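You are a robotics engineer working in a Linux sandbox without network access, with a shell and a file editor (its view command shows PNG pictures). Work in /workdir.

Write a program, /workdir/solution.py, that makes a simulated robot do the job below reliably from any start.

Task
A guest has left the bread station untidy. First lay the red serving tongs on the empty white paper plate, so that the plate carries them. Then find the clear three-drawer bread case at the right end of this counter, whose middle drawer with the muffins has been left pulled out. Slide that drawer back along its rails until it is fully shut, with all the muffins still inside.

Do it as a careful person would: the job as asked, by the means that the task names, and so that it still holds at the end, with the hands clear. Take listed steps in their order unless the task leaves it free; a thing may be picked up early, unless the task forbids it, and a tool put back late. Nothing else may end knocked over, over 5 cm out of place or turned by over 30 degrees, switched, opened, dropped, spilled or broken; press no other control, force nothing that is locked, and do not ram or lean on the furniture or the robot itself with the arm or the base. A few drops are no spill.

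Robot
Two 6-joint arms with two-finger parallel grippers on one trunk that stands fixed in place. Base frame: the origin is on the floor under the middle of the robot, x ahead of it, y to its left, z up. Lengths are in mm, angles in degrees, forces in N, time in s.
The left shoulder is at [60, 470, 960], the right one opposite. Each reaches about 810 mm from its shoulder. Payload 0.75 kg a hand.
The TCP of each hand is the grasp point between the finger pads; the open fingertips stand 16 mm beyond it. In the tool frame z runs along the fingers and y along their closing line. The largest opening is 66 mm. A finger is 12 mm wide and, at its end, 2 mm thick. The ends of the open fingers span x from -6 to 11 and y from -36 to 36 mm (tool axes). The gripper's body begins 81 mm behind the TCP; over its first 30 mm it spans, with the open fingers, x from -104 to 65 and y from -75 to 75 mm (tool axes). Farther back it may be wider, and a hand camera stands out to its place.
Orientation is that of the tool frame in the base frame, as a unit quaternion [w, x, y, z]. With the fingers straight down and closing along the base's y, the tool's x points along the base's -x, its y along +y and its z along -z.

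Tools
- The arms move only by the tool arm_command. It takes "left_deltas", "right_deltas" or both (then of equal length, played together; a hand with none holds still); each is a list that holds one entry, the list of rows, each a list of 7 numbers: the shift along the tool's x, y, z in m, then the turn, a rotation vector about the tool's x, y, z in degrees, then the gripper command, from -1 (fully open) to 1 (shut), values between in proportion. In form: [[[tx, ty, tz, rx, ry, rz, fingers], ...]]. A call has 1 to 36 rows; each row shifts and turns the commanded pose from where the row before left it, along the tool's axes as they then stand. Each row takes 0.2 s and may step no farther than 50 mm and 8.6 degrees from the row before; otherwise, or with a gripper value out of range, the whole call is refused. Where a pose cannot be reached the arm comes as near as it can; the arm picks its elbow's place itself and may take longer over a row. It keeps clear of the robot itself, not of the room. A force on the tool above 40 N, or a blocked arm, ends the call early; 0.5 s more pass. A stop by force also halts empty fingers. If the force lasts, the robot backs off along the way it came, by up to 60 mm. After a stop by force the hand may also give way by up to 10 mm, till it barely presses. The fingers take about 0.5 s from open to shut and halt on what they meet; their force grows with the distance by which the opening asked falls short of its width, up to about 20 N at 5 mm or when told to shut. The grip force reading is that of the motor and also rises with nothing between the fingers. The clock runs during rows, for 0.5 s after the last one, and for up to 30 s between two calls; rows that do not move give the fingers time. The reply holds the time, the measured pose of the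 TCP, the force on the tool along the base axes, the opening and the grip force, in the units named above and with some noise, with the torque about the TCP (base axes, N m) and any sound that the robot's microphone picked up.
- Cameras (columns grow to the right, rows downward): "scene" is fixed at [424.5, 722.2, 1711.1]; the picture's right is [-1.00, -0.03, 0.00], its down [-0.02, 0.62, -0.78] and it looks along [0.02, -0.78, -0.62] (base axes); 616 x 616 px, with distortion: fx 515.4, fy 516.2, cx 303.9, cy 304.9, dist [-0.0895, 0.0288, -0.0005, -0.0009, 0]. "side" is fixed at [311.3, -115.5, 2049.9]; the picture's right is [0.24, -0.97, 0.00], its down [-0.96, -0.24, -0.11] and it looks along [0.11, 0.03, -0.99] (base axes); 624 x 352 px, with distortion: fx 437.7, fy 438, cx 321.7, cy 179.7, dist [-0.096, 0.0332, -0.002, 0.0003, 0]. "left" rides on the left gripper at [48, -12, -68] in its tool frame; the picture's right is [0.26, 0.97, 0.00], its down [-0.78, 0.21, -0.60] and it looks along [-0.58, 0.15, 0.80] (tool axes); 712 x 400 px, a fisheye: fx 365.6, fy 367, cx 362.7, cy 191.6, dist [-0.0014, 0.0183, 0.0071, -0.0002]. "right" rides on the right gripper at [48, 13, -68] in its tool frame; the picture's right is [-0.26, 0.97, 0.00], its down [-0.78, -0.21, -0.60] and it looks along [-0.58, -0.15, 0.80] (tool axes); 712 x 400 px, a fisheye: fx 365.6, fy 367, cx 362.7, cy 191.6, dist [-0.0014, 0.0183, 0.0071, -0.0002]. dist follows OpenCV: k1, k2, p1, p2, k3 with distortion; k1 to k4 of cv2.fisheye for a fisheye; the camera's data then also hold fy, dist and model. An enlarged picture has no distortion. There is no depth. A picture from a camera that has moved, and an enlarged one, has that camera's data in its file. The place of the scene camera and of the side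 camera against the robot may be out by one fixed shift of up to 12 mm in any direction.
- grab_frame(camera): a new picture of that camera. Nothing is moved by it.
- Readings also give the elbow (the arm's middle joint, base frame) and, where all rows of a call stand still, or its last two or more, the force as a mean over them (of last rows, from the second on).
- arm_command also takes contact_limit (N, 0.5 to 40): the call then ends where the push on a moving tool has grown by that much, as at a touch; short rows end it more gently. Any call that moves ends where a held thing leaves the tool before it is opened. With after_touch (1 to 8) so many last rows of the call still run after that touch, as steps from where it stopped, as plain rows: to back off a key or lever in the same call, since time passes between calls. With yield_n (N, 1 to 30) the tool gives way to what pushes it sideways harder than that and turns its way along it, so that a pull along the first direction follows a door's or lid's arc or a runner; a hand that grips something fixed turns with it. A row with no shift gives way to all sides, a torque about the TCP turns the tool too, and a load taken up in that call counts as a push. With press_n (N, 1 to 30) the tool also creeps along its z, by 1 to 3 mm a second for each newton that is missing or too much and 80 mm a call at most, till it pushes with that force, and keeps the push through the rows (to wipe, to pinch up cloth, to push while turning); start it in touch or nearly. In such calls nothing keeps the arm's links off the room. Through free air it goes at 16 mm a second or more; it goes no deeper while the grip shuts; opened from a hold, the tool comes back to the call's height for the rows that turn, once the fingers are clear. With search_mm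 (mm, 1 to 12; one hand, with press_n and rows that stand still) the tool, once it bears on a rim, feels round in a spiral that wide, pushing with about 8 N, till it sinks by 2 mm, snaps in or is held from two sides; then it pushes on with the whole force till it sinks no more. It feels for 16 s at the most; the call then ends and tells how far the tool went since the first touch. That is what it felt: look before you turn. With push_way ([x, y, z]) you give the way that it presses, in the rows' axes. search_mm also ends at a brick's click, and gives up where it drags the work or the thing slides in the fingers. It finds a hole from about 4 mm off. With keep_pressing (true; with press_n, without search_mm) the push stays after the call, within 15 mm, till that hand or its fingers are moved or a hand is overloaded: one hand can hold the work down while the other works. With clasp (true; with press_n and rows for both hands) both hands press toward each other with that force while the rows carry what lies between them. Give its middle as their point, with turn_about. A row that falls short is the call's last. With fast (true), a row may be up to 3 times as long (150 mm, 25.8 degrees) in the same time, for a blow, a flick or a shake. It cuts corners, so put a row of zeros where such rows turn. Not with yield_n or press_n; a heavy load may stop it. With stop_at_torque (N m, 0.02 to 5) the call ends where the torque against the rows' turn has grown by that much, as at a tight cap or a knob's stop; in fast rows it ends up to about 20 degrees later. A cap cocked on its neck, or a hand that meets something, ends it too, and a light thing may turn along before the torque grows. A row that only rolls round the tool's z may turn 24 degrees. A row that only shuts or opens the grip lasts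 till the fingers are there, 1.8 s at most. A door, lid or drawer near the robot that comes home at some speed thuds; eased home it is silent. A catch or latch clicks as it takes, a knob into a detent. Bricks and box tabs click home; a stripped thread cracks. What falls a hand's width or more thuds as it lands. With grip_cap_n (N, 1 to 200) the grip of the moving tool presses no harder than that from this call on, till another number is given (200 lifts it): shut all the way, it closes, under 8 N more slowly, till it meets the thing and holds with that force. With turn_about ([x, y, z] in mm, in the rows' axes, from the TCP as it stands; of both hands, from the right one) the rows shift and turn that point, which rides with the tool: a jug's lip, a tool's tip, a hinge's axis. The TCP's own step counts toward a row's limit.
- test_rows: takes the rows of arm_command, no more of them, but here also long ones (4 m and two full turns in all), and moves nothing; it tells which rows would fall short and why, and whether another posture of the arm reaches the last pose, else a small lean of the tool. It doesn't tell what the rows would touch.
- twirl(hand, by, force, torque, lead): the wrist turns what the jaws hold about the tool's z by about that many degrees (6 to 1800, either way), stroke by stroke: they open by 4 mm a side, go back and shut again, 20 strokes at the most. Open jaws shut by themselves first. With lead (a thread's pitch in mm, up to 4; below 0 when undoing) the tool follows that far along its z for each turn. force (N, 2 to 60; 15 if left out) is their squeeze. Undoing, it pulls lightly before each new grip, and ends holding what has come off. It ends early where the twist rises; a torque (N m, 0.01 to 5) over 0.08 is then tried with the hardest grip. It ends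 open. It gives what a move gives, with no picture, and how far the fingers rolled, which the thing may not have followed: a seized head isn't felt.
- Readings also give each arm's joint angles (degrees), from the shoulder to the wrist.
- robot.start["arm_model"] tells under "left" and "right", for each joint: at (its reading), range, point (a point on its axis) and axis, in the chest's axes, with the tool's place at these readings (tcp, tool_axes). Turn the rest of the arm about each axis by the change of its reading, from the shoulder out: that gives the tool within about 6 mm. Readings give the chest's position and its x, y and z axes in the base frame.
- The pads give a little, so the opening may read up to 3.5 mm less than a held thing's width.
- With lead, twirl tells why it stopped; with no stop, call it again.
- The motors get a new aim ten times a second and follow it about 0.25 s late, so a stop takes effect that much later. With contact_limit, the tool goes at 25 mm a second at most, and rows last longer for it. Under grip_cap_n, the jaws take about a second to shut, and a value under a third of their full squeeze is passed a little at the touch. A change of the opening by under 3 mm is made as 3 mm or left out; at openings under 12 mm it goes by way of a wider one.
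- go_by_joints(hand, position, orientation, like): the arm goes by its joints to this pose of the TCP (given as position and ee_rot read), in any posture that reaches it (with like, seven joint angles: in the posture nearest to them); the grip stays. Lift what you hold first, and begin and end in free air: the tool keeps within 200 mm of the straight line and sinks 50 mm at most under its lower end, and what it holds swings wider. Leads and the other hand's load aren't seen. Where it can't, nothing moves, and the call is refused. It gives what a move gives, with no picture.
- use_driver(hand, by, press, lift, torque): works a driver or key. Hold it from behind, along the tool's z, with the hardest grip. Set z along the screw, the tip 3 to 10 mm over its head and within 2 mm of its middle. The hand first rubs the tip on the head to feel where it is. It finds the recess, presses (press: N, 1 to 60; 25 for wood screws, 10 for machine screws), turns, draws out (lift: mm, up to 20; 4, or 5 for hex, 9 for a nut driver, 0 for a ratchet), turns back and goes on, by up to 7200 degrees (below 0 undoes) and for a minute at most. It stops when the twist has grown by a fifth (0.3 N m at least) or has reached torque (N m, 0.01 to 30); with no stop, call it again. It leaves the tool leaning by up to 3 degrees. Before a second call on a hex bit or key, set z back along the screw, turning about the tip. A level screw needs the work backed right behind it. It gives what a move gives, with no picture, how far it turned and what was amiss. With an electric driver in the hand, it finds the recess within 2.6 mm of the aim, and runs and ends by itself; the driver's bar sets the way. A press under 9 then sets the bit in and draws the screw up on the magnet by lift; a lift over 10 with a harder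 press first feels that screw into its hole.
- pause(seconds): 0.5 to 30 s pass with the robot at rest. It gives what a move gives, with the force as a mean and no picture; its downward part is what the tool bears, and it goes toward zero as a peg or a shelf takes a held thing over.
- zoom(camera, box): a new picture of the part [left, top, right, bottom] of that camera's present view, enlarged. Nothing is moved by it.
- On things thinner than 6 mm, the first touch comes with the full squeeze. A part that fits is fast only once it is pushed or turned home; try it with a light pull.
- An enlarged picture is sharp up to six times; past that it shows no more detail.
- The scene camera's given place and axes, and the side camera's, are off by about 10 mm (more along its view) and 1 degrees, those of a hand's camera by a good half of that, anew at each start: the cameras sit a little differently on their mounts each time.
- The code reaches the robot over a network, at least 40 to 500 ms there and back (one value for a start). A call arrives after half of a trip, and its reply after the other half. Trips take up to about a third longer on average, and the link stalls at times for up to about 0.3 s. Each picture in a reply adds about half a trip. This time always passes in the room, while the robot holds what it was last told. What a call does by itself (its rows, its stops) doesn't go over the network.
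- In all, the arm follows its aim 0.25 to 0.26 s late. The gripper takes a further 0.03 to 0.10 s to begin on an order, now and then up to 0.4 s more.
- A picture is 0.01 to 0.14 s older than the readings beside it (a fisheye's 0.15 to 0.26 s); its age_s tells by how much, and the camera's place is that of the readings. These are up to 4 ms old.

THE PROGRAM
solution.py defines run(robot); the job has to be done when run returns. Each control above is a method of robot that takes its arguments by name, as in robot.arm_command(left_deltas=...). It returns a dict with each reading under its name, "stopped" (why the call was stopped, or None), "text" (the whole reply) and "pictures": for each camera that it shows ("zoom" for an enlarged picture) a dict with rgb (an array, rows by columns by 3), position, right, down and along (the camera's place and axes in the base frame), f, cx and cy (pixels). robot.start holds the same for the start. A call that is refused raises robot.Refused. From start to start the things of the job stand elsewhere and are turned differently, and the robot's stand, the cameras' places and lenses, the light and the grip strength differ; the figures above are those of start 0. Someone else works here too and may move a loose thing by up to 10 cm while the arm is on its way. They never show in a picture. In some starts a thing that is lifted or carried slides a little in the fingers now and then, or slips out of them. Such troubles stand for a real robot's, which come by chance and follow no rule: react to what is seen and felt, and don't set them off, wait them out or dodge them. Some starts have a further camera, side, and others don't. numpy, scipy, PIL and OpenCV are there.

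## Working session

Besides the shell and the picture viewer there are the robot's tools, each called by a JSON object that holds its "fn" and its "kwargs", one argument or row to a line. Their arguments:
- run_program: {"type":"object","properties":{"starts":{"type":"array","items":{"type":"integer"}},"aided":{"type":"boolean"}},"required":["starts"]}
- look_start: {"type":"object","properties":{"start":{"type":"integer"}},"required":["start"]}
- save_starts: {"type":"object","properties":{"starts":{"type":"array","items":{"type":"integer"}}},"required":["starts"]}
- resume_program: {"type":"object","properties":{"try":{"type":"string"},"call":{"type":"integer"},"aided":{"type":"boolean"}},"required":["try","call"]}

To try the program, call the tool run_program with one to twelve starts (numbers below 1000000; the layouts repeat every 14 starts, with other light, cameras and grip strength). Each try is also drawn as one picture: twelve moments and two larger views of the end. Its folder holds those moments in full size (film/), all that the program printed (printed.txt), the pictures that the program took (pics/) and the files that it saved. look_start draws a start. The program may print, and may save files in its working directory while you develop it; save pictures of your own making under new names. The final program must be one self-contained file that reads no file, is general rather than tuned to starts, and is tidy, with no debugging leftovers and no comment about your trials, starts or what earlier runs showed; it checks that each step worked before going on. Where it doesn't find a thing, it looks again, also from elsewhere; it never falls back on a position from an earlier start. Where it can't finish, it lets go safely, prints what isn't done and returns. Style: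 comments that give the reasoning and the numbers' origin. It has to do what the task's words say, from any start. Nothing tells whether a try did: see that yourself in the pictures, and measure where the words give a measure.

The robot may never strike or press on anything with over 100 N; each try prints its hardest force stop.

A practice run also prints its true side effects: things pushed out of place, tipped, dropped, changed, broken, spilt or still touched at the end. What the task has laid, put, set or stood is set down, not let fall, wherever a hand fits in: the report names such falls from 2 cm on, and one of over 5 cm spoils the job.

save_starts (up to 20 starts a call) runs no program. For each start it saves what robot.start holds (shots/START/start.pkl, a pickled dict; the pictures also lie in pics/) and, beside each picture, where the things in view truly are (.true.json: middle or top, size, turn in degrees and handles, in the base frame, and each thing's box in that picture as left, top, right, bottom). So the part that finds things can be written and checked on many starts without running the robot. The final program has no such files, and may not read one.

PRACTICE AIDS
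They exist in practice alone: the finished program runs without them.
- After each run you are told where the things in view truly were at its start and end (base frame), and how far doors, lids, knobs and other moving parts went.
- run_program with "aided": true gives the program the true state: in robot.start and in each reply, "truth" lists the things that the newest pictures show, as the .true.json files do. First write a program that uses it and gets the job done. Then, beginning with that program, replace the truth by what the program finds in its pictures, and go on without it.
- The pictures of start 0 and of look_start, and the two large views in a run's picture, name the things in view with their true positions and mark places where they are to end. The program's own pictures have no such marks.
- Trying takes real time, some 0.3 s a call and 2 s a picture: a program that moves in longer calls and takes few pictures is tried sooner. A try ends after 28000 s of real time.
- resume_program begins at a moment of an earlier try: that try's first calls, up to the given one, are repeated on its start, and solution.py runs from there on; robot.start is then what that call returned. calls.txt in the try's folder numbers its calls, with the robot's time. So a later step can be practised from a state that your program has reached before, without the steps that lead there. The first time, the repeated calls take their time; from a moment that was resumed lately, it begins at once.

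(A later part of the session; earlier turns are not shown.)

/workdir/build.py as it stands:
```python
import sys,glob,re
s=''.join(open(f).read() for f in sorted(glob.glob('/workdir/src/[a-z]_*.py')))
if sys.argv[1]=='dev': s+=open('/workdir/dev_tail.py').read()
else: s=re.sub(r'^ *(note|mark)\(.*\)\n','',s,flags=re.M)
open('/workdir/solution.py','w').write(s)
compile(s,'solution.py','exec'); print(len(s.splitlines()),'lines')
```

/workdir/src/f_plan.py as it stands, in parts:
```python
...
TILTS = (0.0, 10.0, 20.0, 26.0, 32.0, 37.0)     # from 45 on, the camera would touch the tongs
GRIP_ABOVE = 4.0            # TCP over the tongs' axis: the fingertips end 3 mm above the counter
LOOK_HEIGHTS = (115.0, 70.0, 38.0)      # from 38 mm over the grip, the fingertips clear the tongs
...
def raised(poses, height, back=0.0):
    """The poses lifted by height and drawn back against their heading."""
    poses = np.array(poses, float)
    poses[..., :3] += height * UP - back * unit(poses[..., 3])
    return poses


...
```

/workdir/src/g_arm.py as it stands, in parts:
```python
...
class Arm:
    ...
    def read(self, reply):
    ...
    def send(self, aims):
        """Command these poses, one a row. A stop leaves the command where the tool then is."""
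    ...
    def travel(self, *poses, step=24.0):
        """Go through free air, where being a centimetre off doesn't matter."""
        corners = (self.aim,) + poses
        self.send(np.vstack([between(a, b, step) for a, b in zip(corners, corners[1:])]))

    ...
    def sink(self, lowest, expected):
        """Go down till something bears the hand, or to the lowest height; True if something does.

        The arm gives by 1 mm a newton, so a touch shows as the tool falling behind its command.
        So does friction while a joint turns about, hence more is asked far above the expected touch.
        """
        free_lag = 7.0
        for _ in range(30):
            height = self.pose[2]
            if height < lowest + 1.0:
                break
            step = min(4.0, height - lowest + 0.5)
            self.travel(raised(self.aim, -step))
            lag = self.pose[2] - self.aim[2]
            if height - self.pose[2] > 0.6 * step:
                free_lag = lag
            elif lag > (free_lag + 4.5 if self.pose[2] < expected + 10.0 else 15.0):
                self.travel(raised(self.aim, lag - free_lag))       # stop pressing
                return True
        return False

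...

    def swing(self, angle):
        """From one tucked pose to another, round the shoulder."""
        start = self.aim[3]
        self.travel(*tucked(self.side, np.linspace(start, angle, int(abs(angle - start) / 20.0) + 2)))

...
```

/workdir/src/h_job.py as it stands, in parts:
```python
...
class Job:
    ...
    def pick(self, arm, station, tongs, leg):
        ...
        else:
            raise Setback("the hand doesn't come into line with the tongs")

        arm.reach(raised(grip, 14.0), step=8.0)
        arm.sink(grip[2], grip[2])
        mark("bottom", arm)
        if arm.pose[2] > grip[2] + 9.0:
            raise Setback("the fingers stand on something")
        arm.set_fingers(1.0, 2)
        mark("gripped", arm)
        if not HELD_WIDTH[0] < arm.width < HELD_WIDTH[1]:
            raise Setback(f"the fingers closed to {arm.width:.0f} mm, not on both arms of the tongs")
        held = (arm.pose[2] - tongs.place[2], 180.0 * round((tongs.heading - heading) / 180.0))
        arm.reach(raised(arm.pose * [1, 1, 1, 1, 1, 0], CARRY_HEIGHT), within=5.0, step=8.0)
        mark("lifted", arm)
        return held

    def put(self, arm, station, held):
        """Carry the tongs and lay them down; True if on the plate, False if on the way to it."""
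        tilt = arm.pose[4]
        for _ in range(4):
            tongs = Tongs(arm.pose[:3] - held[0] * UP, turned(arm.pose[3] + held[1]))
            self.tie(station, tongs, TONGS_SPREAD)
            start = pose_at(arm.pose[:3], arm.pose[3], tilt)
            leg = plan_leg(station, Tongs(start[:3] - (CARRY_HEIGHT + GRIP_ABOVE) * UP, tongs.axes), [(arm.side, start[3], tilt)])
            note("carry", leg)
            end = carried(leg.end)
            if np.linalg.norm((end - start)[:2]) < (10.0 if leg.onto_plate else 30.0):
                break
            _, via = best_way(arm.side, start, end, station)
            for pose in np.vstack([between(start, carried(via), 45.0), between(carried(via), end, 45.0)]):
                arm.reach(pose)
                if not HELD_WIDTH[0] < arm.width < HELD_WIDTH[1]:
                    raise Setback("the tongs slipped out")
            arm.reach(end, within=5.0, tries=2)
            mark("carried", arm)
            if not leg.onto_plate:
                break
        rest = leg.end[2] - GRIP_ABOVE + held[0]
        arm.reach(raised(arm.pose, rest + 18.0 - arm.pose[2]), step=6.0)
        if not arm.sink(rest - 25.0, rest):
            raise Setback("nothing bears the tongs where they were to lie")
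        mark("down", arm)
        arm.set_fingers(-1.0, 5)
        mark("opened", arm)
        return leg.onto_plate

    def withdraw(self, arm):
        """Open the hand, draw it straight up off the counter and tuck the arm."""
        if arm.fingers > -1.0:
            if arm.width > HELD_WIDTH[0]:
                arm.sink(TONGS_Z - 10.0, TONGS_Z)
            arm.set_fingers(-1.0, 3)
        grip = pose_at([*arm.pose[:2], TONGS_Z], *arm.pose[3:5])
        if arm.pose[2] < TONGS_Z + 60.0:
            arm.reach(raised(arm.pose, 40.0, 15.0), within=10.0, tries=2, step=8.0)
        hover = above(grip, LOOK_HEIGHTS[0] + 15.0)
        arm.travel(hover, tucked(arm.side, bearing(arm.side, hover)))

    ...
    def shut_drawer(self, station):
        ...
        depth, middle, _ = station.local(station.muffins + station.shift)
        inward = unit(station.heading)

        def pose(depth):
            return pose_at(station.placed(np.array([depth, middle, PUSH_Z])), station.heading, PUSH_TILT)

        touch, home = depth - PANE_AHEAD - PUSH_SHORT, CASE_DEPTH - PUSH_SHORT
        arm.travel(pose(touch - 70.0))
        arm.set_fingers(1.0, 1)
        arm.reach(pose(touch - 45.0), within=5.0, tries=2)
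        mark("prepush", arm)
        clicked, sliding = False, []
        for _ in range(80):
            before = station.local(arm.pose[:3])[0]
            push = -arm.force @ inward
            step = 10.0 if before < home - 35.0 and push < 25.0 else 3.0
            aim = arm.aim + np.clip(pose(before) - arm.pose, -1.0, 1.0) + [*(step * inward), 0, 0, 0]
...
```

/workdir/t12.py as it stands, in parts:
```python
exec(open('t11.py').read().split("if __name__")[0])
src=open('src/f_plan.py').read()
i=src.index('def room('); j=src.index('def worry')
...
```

```bash
cd /workdir && head -150 runs/006_start0/printed.txt | cut -c1-230
```

```text
  1 t5 l 22 [  60.7  706.8 1152.7] F [  1. -10.  -8.] w 66.0 T[547, 268, 880] y-165 t0 f865 P[516, -1, 873] D150.0 
  2 pic scene 
## survey scene 0.88 0.87 0.88 0.91 (0.97 1.00)
  3 t16 l 30 [ 263.3  348.5 1156.1] F [-5.  6. -8.] w 66.0  
  4 t20 l 15 [458.4 232.7 998.2] F [-10.  10.  -1.] w 66.0  
  5 pic left 
## hand 0 0.99 0.52 [543.9 290.9 865.8] -157.03 [ 5.5 -4.2  0.2] (0.58 [ 1.2 -3.1 -4.4])
  6 pic scene 
## tie (0.96 1.00 -9.78) [-14.1  45.9   0. ] 0.97 [2. 2. 0.]
## plan [left plate=True cost 0.94 margin 8 grip [543.9 290.9 869.8  23.   32. ] end [519.9  25.9 898.  -70.   32. ]] [left plate=True cost 0.94 margin 8 grip [543.9 290.9 869.8  23.   32. ] end [519.9  25.9 898.  -70.   32. ]]
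  7 t31 l 10 [512.  275.1 941. ] F [-12.   6.   1.] w 66.0  
  8 pic left 
## hand 1 0.99 0.50 [552.1 285.4 870.6] -157.14 [ 5.8 -3.5  0.2] (0.58 [ 1.2 -3.1 -4.4])
  9 t33 l 6 [551.9 285.  912. ] F [-14.   6.   1.] w 66.0  
 10 pic left 
## hand 2 1.00 0.37 [548.5 277.7 876. ] -156.96 [ 5.1 -3.6  0.2] (0.58 [ 1.2 -3.1 -4.4])
 11 t34 l 2 [550.4 280.4 914. ] F [-12.   8.  -3.] w 66.0  
 12 t35 l 2 [548.2 277.  915.9] F [-9.  6. -2.] w 66.0  
 13 pic left 
## hand 2 1.00 0.43 [548.3 278.6 875.9] -156.78 [ 6.1 -3.5  0.2] (0.58 [ 1.2 -3.1 -4.4])
 14 t37 l 4 [550.7 276.4 905.2] F [ 2. -1.  6.] w 66.0  
 15 t38 l 2 [550.8 276.1 900.5] F [ 2. -1.  6.] w 66.0  
 16 t39 l 2 [551.  275.9 897.5] F [ 2. -2.  6.] w 66.0  
 17 t40 l 2 [550.6 276.4 893.1] F [ 2. -1.  6.] w 66.0  
 18 t41 l 2 [550.8 276.3 888.8] F [ 2. -2.  7.] w 66.0  
 19 t42 l 2 [550.9 276.  884.6] F [ 2. -2.  6.] w 66.0  
 20 t43 l 2 [551.3 275.8 881.7] F [ 3. -1.  8.] w 66.0  
 21 t44 l 2 [551.8 275.5 881.4] F [ 2. -2. 10.] w 65.4  
 22 t45 l 2 [551.9 275.4 881.1] F [ 2. -2. 13.] w 65.1  
 23 t46 l 2 [552.  275.3 881.1] F [-2. -1. 14.] w 64.8  
 24 t47 l 2 [551.9 275.5 881. ] F [-5.  4.  7.] w 65.1  
@@ bottom pose [551.9 275.5 881.   23.5  33.3  -0.8] lead [-2.9  0.6 -5.2 -0.  -0.8  0.1] w 65.1
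 25 t49 l 2 [551.3 273.9 880.8] F [-7.  4. -2.] w 25.7 T[547, 268, 880] y-173 t0 f865 ['stopped in row 2 (left hand): the held thing left the tool; the commanded pose is now the measured one']
Trying again: the left arm was stopped in row 2 (left hand): the held thing left the tool; the commanded pose is now the measured one.
 26 t51 l 2 [552.9 273.7 882.2] F [ 4. -2.  4.] w 34.1 T[549, 263, 881] y-170 t0 f865 
 27 t52 l 2 [553.6 273.5 881.4] F [ 2. -2.  6.] w 34.1 T[549, 263, 880] y-170 t0 f865 
 28 t53 l 2 [554.6 273.3 880.7] F [ 1. -0.  8.] w 33.8 T[550, 262, 880] y-170 t0 f865 
 29 t54 l 2 [554.7 273.4 880.7] F [-0.  1.  5.] w 33.8  
 30 t55 l 2 [554.4 274.9 880.9] F [-1.  2.  6.] w 42.8 T[549, 260, 880] y-170 t0 f865 
 31 t56 l 2 [554.2 275.9 881. ] F [2. 0. 8.] w 53.3  
 32 t57 l 2 [554.2 276.3 881.1] F [2. 1. 7.] w 64.5  
 33 t59 l 7 [538.1 268.9 900.9] F [11. -6. -5.] w 66.0  
 34 t61 l 4 [537.5 269.6 917.1] F [ 0. -0. -9.] w 66.0  
 35 t65 l 20 [ 266.2  347.2 1151. ] F [ 1. -3. -7.] w 66.0  
 36 t72 l 30 [  59.3  709.6 1147.8] F [ 2. -9. -8.] w 66.0  
 37 pic scene 
## survey scene 0.89 0.87 0.88 0.91 (0.97 1.00)
 38 t84 l 32 [ 272.8  369.3 1156.1] F [ -5.   4. -10.] w 66.0  
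 39 t88 l 14 [ 458.6  280.6 1001.7] F [-10.   8.  -1.] w 66.0  
 40 pic left 
## hand 0 0.99 0.55 [562.6 280.7 859.2] -161.98 [-2.8 -5.6 -0.1] (0.75 [ 0.9 -2.5 -2.9])
 41 pic scene 
## tie (0.95 0.80 -8.33) [ 1.5 46.6  0. ] 0.95 [0. 2. 0.]
## plan [left plate=True cost 1.01 margin 8 grip [562.6 280.7 863.2  18.   32. ] end [535.5  26.6 898.  -70.   32. ]] [left plate=True cost 1.01 margin 8 grip [562.6 280.7 863.2  18.   32. ] end [535.5  26.6 898.  -70.   32. ]]
 42 t91 l 6 [485.1 254.2 978.8] F [-11.  10.  -3.] w 66.0  
 43 pic left 
## hand 0 0.99 0.53 [554.5 281.6 864.3] -161.53 [ 5.6 -4.3  0.2] (0.75 [ 0.9 -2.5 -2.9])
 44 t94 l 6 [521.3 269.1 938.8] F [-13.   7.   0.] w 66.0  
 45 pic left 
## hand 1 1.00 0.45 [547.2 273.6 873. ] -161.41 [ 5.1 -3.7  0.2] (0.75 [ 0.9 -2.5 -2.9])
 46 t95 l 4 [546.5 272.7 915.6] F [-13.   7.   2.] w 66.0  
 47 pic left 
## hand 2 1.00 0.37 [544.3 269.3 876.3] -161.20 [ 4.4 -3.3  0.1] (0.75 [ 0.9 -2.5 -2.9])
 48 t97 l 4 [549.1 269.7 898.7] F [ 2. -0.  7.] w 66.0  
 49 t98 l 2 [549.5 269.2 894.6] F [ 2. -2.  6.] w 66.0  
 50 t99 l 2 [550.2 269.1 890.8] F [ 2. -1.  6.] w 66.0  
 51 t100 l 2 [550.1 268.8 887.5] F [ 2. -2.  6.] w 66.0  
 52 t101 l 2 [550.3 268.8 883.5] F [ 2. -1.  6.] w 66.0  
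 53 t102 l 2 [550.7 268.5 881.5] F [ 1. -2.  8.] w 66.0  
 54 t103 l 2 [550.9 268.3 881.3] F [ 1. -2. 10.] w 65.4  
@@ bottom pose [550.9 268.3 881.3  19.3  32.8  -0.6] lead [ -2.7   2.2 -12.3  -0.5  -1.    0.9] w 65.4
 55 t104 l 2 [550.6 266.2 880.7] F [ 5. -4.  9.] w 32.5 T[550, 257, 880] y-173 t0 f865 
 56 t107 l 2 [550.8 264.6 880.6] F [-4.  3.  4.] w 12.1 T[550, 265, 880] y-177 t1 f865 
@@ gripped pose [550.8 264.6 880.6  18.8  33.1  -1.2] lead [ -2.6   5.9 -11.6  -0.1  -1.3   1.4] w 12.1
 57 pic left 
 58 t109 l 7 [544.3 271.8 894.4] F [  1.  -0. -11.] w 12.1 T[544, 274, 895] y-176 t4 f875 
 59 t111 l 6 [551.6 265.8 924.8] F [  4.  -1. -10.] w 12.1 T[551, 268, 926] y-177 t3 f905 
@@ lifted pose [551.6 265.8 924.8  18.5  32.8   0.5] lead [ 3.1 -2.5 20.4  1.2  1.5 -2.1] w 12.1
 60 pic left 
 61 pic scene 
## tie (0.94 0.79 -9.75) [-10.   27.2   0. ] 0.92 [0. 0. 0.]
## carry [left plate=True cost 1.05 margin 8 grip [551.6 265.8 879.8  18.5  32.8] end [524.    7.2 898.  -70.   32.8]]
 62 t113 l 5 [544.2 234.5 930.8] F [ 18. -11.  -3.] w 12.1 T[545, 235, 932] y173 t3 f909 
 63 t115 l 5 [530.7 206.2 925.5] F [ 16. -12.  -4.] w 12.1 T[533, 206, 927] y163 t3 f906 
 64 t116 l 5 [519. 177. 925.] F [ 7. -5. -6.] w 12.1 T[523, 175, 927] y152 t4 f906 
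 65 t118 l 5 [509.7 146.6 932.7] F [-3.  3. -6.] w 12.1 T[515, 144, 935] y143 t4 f912 
 66 t120 l 5 [500.2 115.8 942.4] F [-13.  11.  -0.] w 12.1 T[507, 112, 945] y133 t5 f918 
 67 t121 l 5 [490.4  85.7 930.1] F [-14.  14.  -3.] w 12.1 T[499, 81, 932] y123 t5 f909 
 68 t123 l 5 [498.2  57.4 928. ] F [-16.  12.  -3.] w 12.1 T[508, 52, 929] y114 t6 f908 
 69 t124 l 5 [513.   33.1 929. ] F [-19.  15.  -4.] w 12.1 T[523, 27, 929] y106 t6 f910 
 70 t126 l 5 [524.6   6.8 929. ] F [-23.  19.  -5.] w 12.1 T[536, -2, 928] y98 t5 f908 
 71 t127 l 2 [524.9   6.  926.6] F [ 8. -8.  4.] w 12.1 T[536, -2, 926] y97 t6 f906 
@@ carried pose [524.9   6.  926.6 -70.5  33.    0.1] lead [ 1.5  1.7  0.8  0.8  0.3 -0.6] w 12.1
 72 pic left 
 73 pic scene 
## tie (0.84 0.64 -6.31) [-12.9  19.8   0. ] 0.85 [-2.  2.  0.]
## carry [left plate=True cost 0.55 margin 19 grip [524.9   6.  881.6 -70.5  32.8] end [519.1   1.8 898.  -70.   32.8]]
 74 t132 l 3 [524.5   6.4 919.3] F [ 6. -7.  3.] w 12.1 T[536, -2, 918] y97 t6 f899 
 75 t133 l 2 [525.2   5.6 918.5] F [ 4. -3.  5.] w 12.1 T[536, -3, 918] y97 t6 f898 
 76 t134 l 2 [525.3   5.7 916. ] F [ 3. -2.  5.] w 12.1 T[536, -3, 915] y97 t6 f896 
 77 t135 l 2 [524.8   6.1 911.5] F [ 3. -3.  4.] w 12.1 T[535, -2, 911] y97 t6 f891 
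 78 t136 l 2 [525.3   5.6 908. ] F [ 3. -3.  5.] w 12.1 T[536, -3, 907] y97 t6 f888 
 79 t137 l 2 [525.5   5.5 903.4] F [ 3. -3.  6.] w 12.1 T[536, -3, 903] y97 t6 f883 
 80 t138 l 2 [525.3   5.5 899.9] F [ 3. -2.  4.] w 12.1 T[536, -3, 899] y97 t6 f880 
 81 t139 l 2 [525.5   5.4 897.1] F [ 1. -1.  5.] w 12.1 T[536, -3, 896] y97 t7 f875 P[516, -2, 874] 
 82 t140 l 2 [526.    5.  896.7] F [ 4. -4.  8.] w 12.1 T[537, -3, 896] y97 t7 f874 P[517, -2, 873] 
 83 t141 l 2 [526.8   4.3 896.6] F [ 4. -3. 10.] w 12.1 T[537, -4, 896] y97 t7 f874 P[517, -3, 873] 
 84 t142 l 2 [526.9   4.4 896.5] F [-6.  4.  4.] w 12.1  
@@ down pose [526.9   4.4 896.5 -70.8  34.2   0.6] lead [-0.5  3.3 -7.9  1.1 -1.  -1.2] w 12.1
 85 pic left 
 86 t144 l 2 [525.4   6.1 895.2] F [-17.  14.   0.] w 13.0 T[535, -2, 896] y98 t7 f874 P[514, -2, 873] 
 87 t145 l 2 [525.2   6.4 894.9] F [-17.  14.   0.] w 27.3 T[529, -2, 895] y101 t5 f874 P[511, -2, 873] 
 88 t146 l 2 [525.8   6.7 894.4] F [-8.  7.  1.] w 39.7 T[524, -2, 894] y104 t2 f874 P[507, -2, 873] 
 89 t147 l 2 [525.1   6.1 894.7] F [-10.   7.   2.] w 52.7  
 90 t148 l 2 [525.6   5.9 895.1] F [-3.  2.  3.] w 65.7  
@@ opened pose [525.6   5.9 895.1 -70.4  33.5   0.2] lead [ 0.8  1.8 -6.5  0.8 -0.3 -0.7] w 65.7
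 91 t150 l 7 [519.5  19.3 908.1] F [ 22. -19.  -2.] w 65.7 T[523, -1, 894] y104 t2 f874 P[506, -2, 873] 
 92 t152 l 5 [519.2  21.3 933.1] F [ 14. -11.  -3.] w 65.7  
 93 t157 l 22 [ 242.8  312.7 1152. ] F [ 4. -2. -6.] w 65.7  
 94 t164 l 30 [  57.6  708.9 1148.8] F [ 1. -9. -9.] w 65.7  
 95 pic scene 
## survey scene 0.75 0.90 0.89 0.91 (0.93 1.00)
 96 pic scene 
## off 17.81
 97 t172 r 12 [ 405.5 -360.6 1145.4] F [1. 1. 7.] w 66.0  
 98 t173 r 2 [ 405.3 -359.3 1144.1] F [-4.  1.  4.] w 0.0  
 99 t175 r 4 [ 428.2 -361.4 1134.6] F [-11.  -4.  -6.] w 0.0  
100 t176 r 2 [ 432.4 -358.9 1141.6] F [-7. -2. -4.] w 0.0  
@@ prepush pose [ 432.4 -358.9 1141.6   -1.1   64.8   -0.7] lead [ 2.7  0.3  2.7 -0.8  0.2  1. ] w 0.0
101 t177 r 4 [ 441.4 -361.3 1141. ] F [-12.  -4.  -7.] w 0.0  
## push -180.20 9.08 11.35 
102 t178 r 4 [ 451.4 -360.  1141. ] F [-11.  -4.  -6.] w 0.0  
## push -170.25 9.95 11.16 
103 t180 r 4 [ 461.7 -360.9 1141.3] F [-12.  -3.  -6.] w 0.0  
## push -159.93 10.33 11.99 
104 t181 r 4 [ 471.4 -361.4 1140.4] F [-12.  -4.  -6.] w 0.0  
## push -150.22 9.71 11.64 
105 t183 r 4 [ 481.2 -361.5 1141.3] F [-16.  -2.  -6.] w 0.0 D146.1 
## push -140.42 9.80 16.10 
106 t184 r 4 [ 490.9 -361.4 1141. ] F [-16.  -3.  -5.] w 0.0 D136.1 
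## push -130.73 9.69 15.77 
107 t186 r 4 [ 500.6 -361.4 1140.8] F [-16.  -2.  -6.] w 0.0 D126.3 
## push -121.03 9.69 16.31 
108 t187 r 4 [ 510.2 -361.5 1140.7] F [-17.  -1.  -6.] w 0.0 D116.6 
## push -111.44 9.60 16.77 
109 t189 r 4 [ 520.6 -361.9 1140.5] F [-18.  -2.  -6.] w 0.0 D106.0 
## push -101.03 10.41 17.52 
110 t190 r 4 [ 530.3 -363.3 1140.7] F [-17.  -1.  -6.] w 0.0 D96.3 
## push -91.29 9.74 16.55 
111 t192 r 4 [ 541.2 -363.2 1140.7] F [-17.  -3. -10.] w 0.0 D85.2 
```

View /workdir/runs/006_start0/film.png

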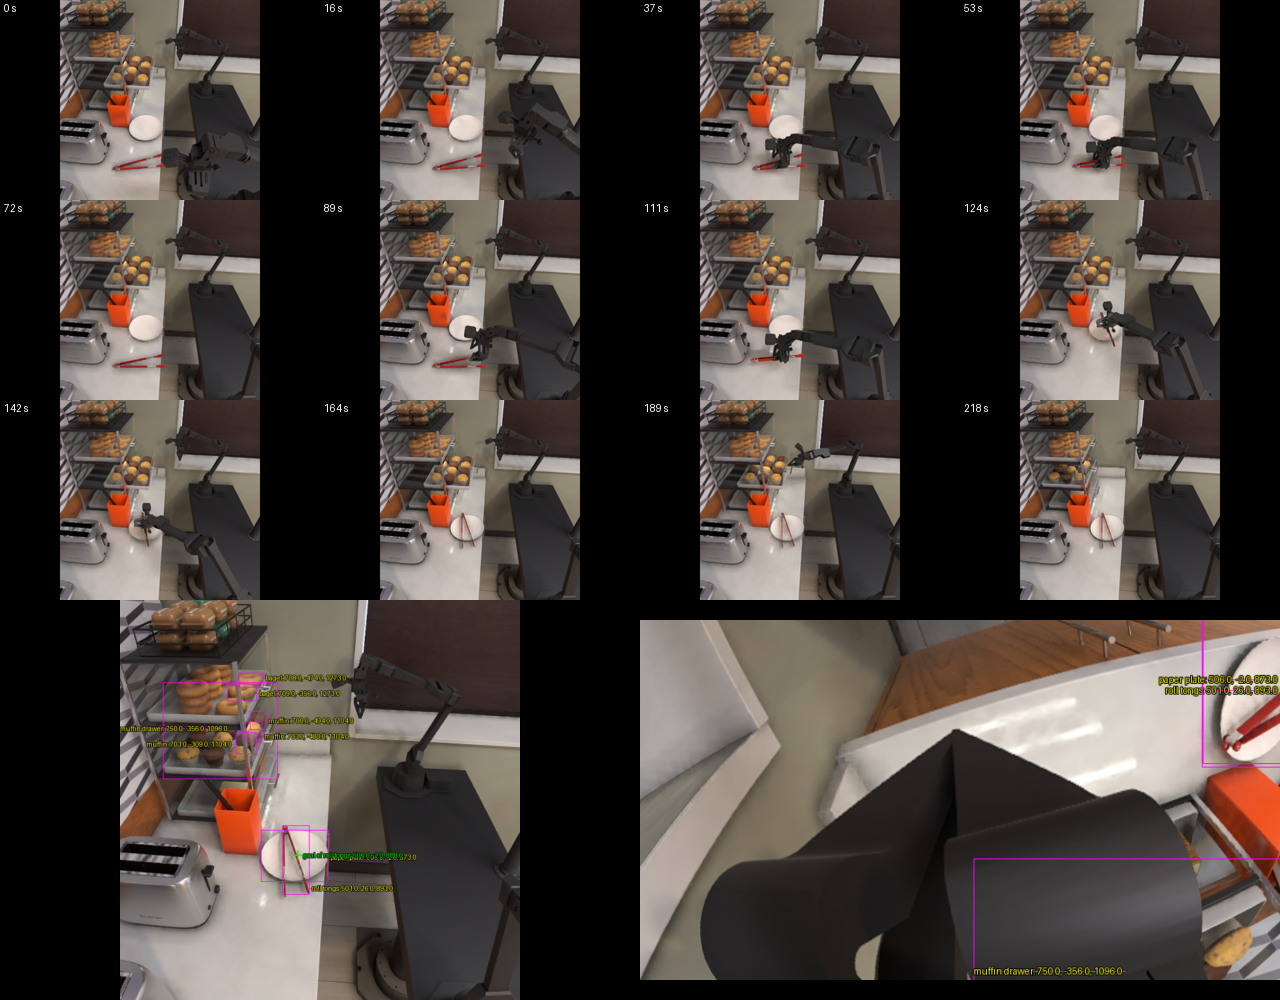

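```bash
cd /workdir && python3 - <<'EOF'
s=open('src/g_arm.py').read()
i=s.index('        free_lag = 7.0'); j=s.index('    def swing')
s=s[:i]+'''        free_lag, lag, borne = 7.0, 0.0, False
        for _ in range(30):
            height = self.pose[2]
            if borne or height < lowest + 2.0:
                break
            self.travel(raised(self.aim, -4.0))
            lag = self.pose[2] - self.aim[2]
            if height - self.pose[2] > 2.5:
                free_lag = lag
            else:
                borne = lag > (free_lag + 4.5 if self.pose[2] < expected + 10.0 else 15.0)
        if lag > free_lag + 2.0:
            self.travel(raised(self.aim, lag - free_lag))       # stop pressing
        return borne

    def set_fingers(self, *commands):
        """Give the fingers these commands in turn, with time for each, the tool at rest."""
        for self.fingers in commands:
            self.send([self.aim] * 3)

'''+s[j:]
open('src/g_arm.py','w').write(s)
s=open('src/h_job.py').read()
s=s.replace("arm.set_fingers(1.0, 2)","arm.set_fingers(1.0)").replace("arm.set_fingers(1.0, 1)","arm.set_fingers(1.0)")
s=s.replace("arm.set_fingers(-1.0, 5)","arm.set_fingers(0.3, -0.1, -1.0)").replace("arm.set_fingers(-1.0, 3)","arm.set_fingers(-1.0)")
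open('src/h_job.py','w').write(s)
s=open('src/f_plan.py').read()
s=s.replace("GRIP_ABOVE = 4.0 ","GRIP_ABOVE = 5.0 ")
open('src/f_plan.py','w').write(s)
EOF
python3 build.py dev
```

```text
1055 lines
```

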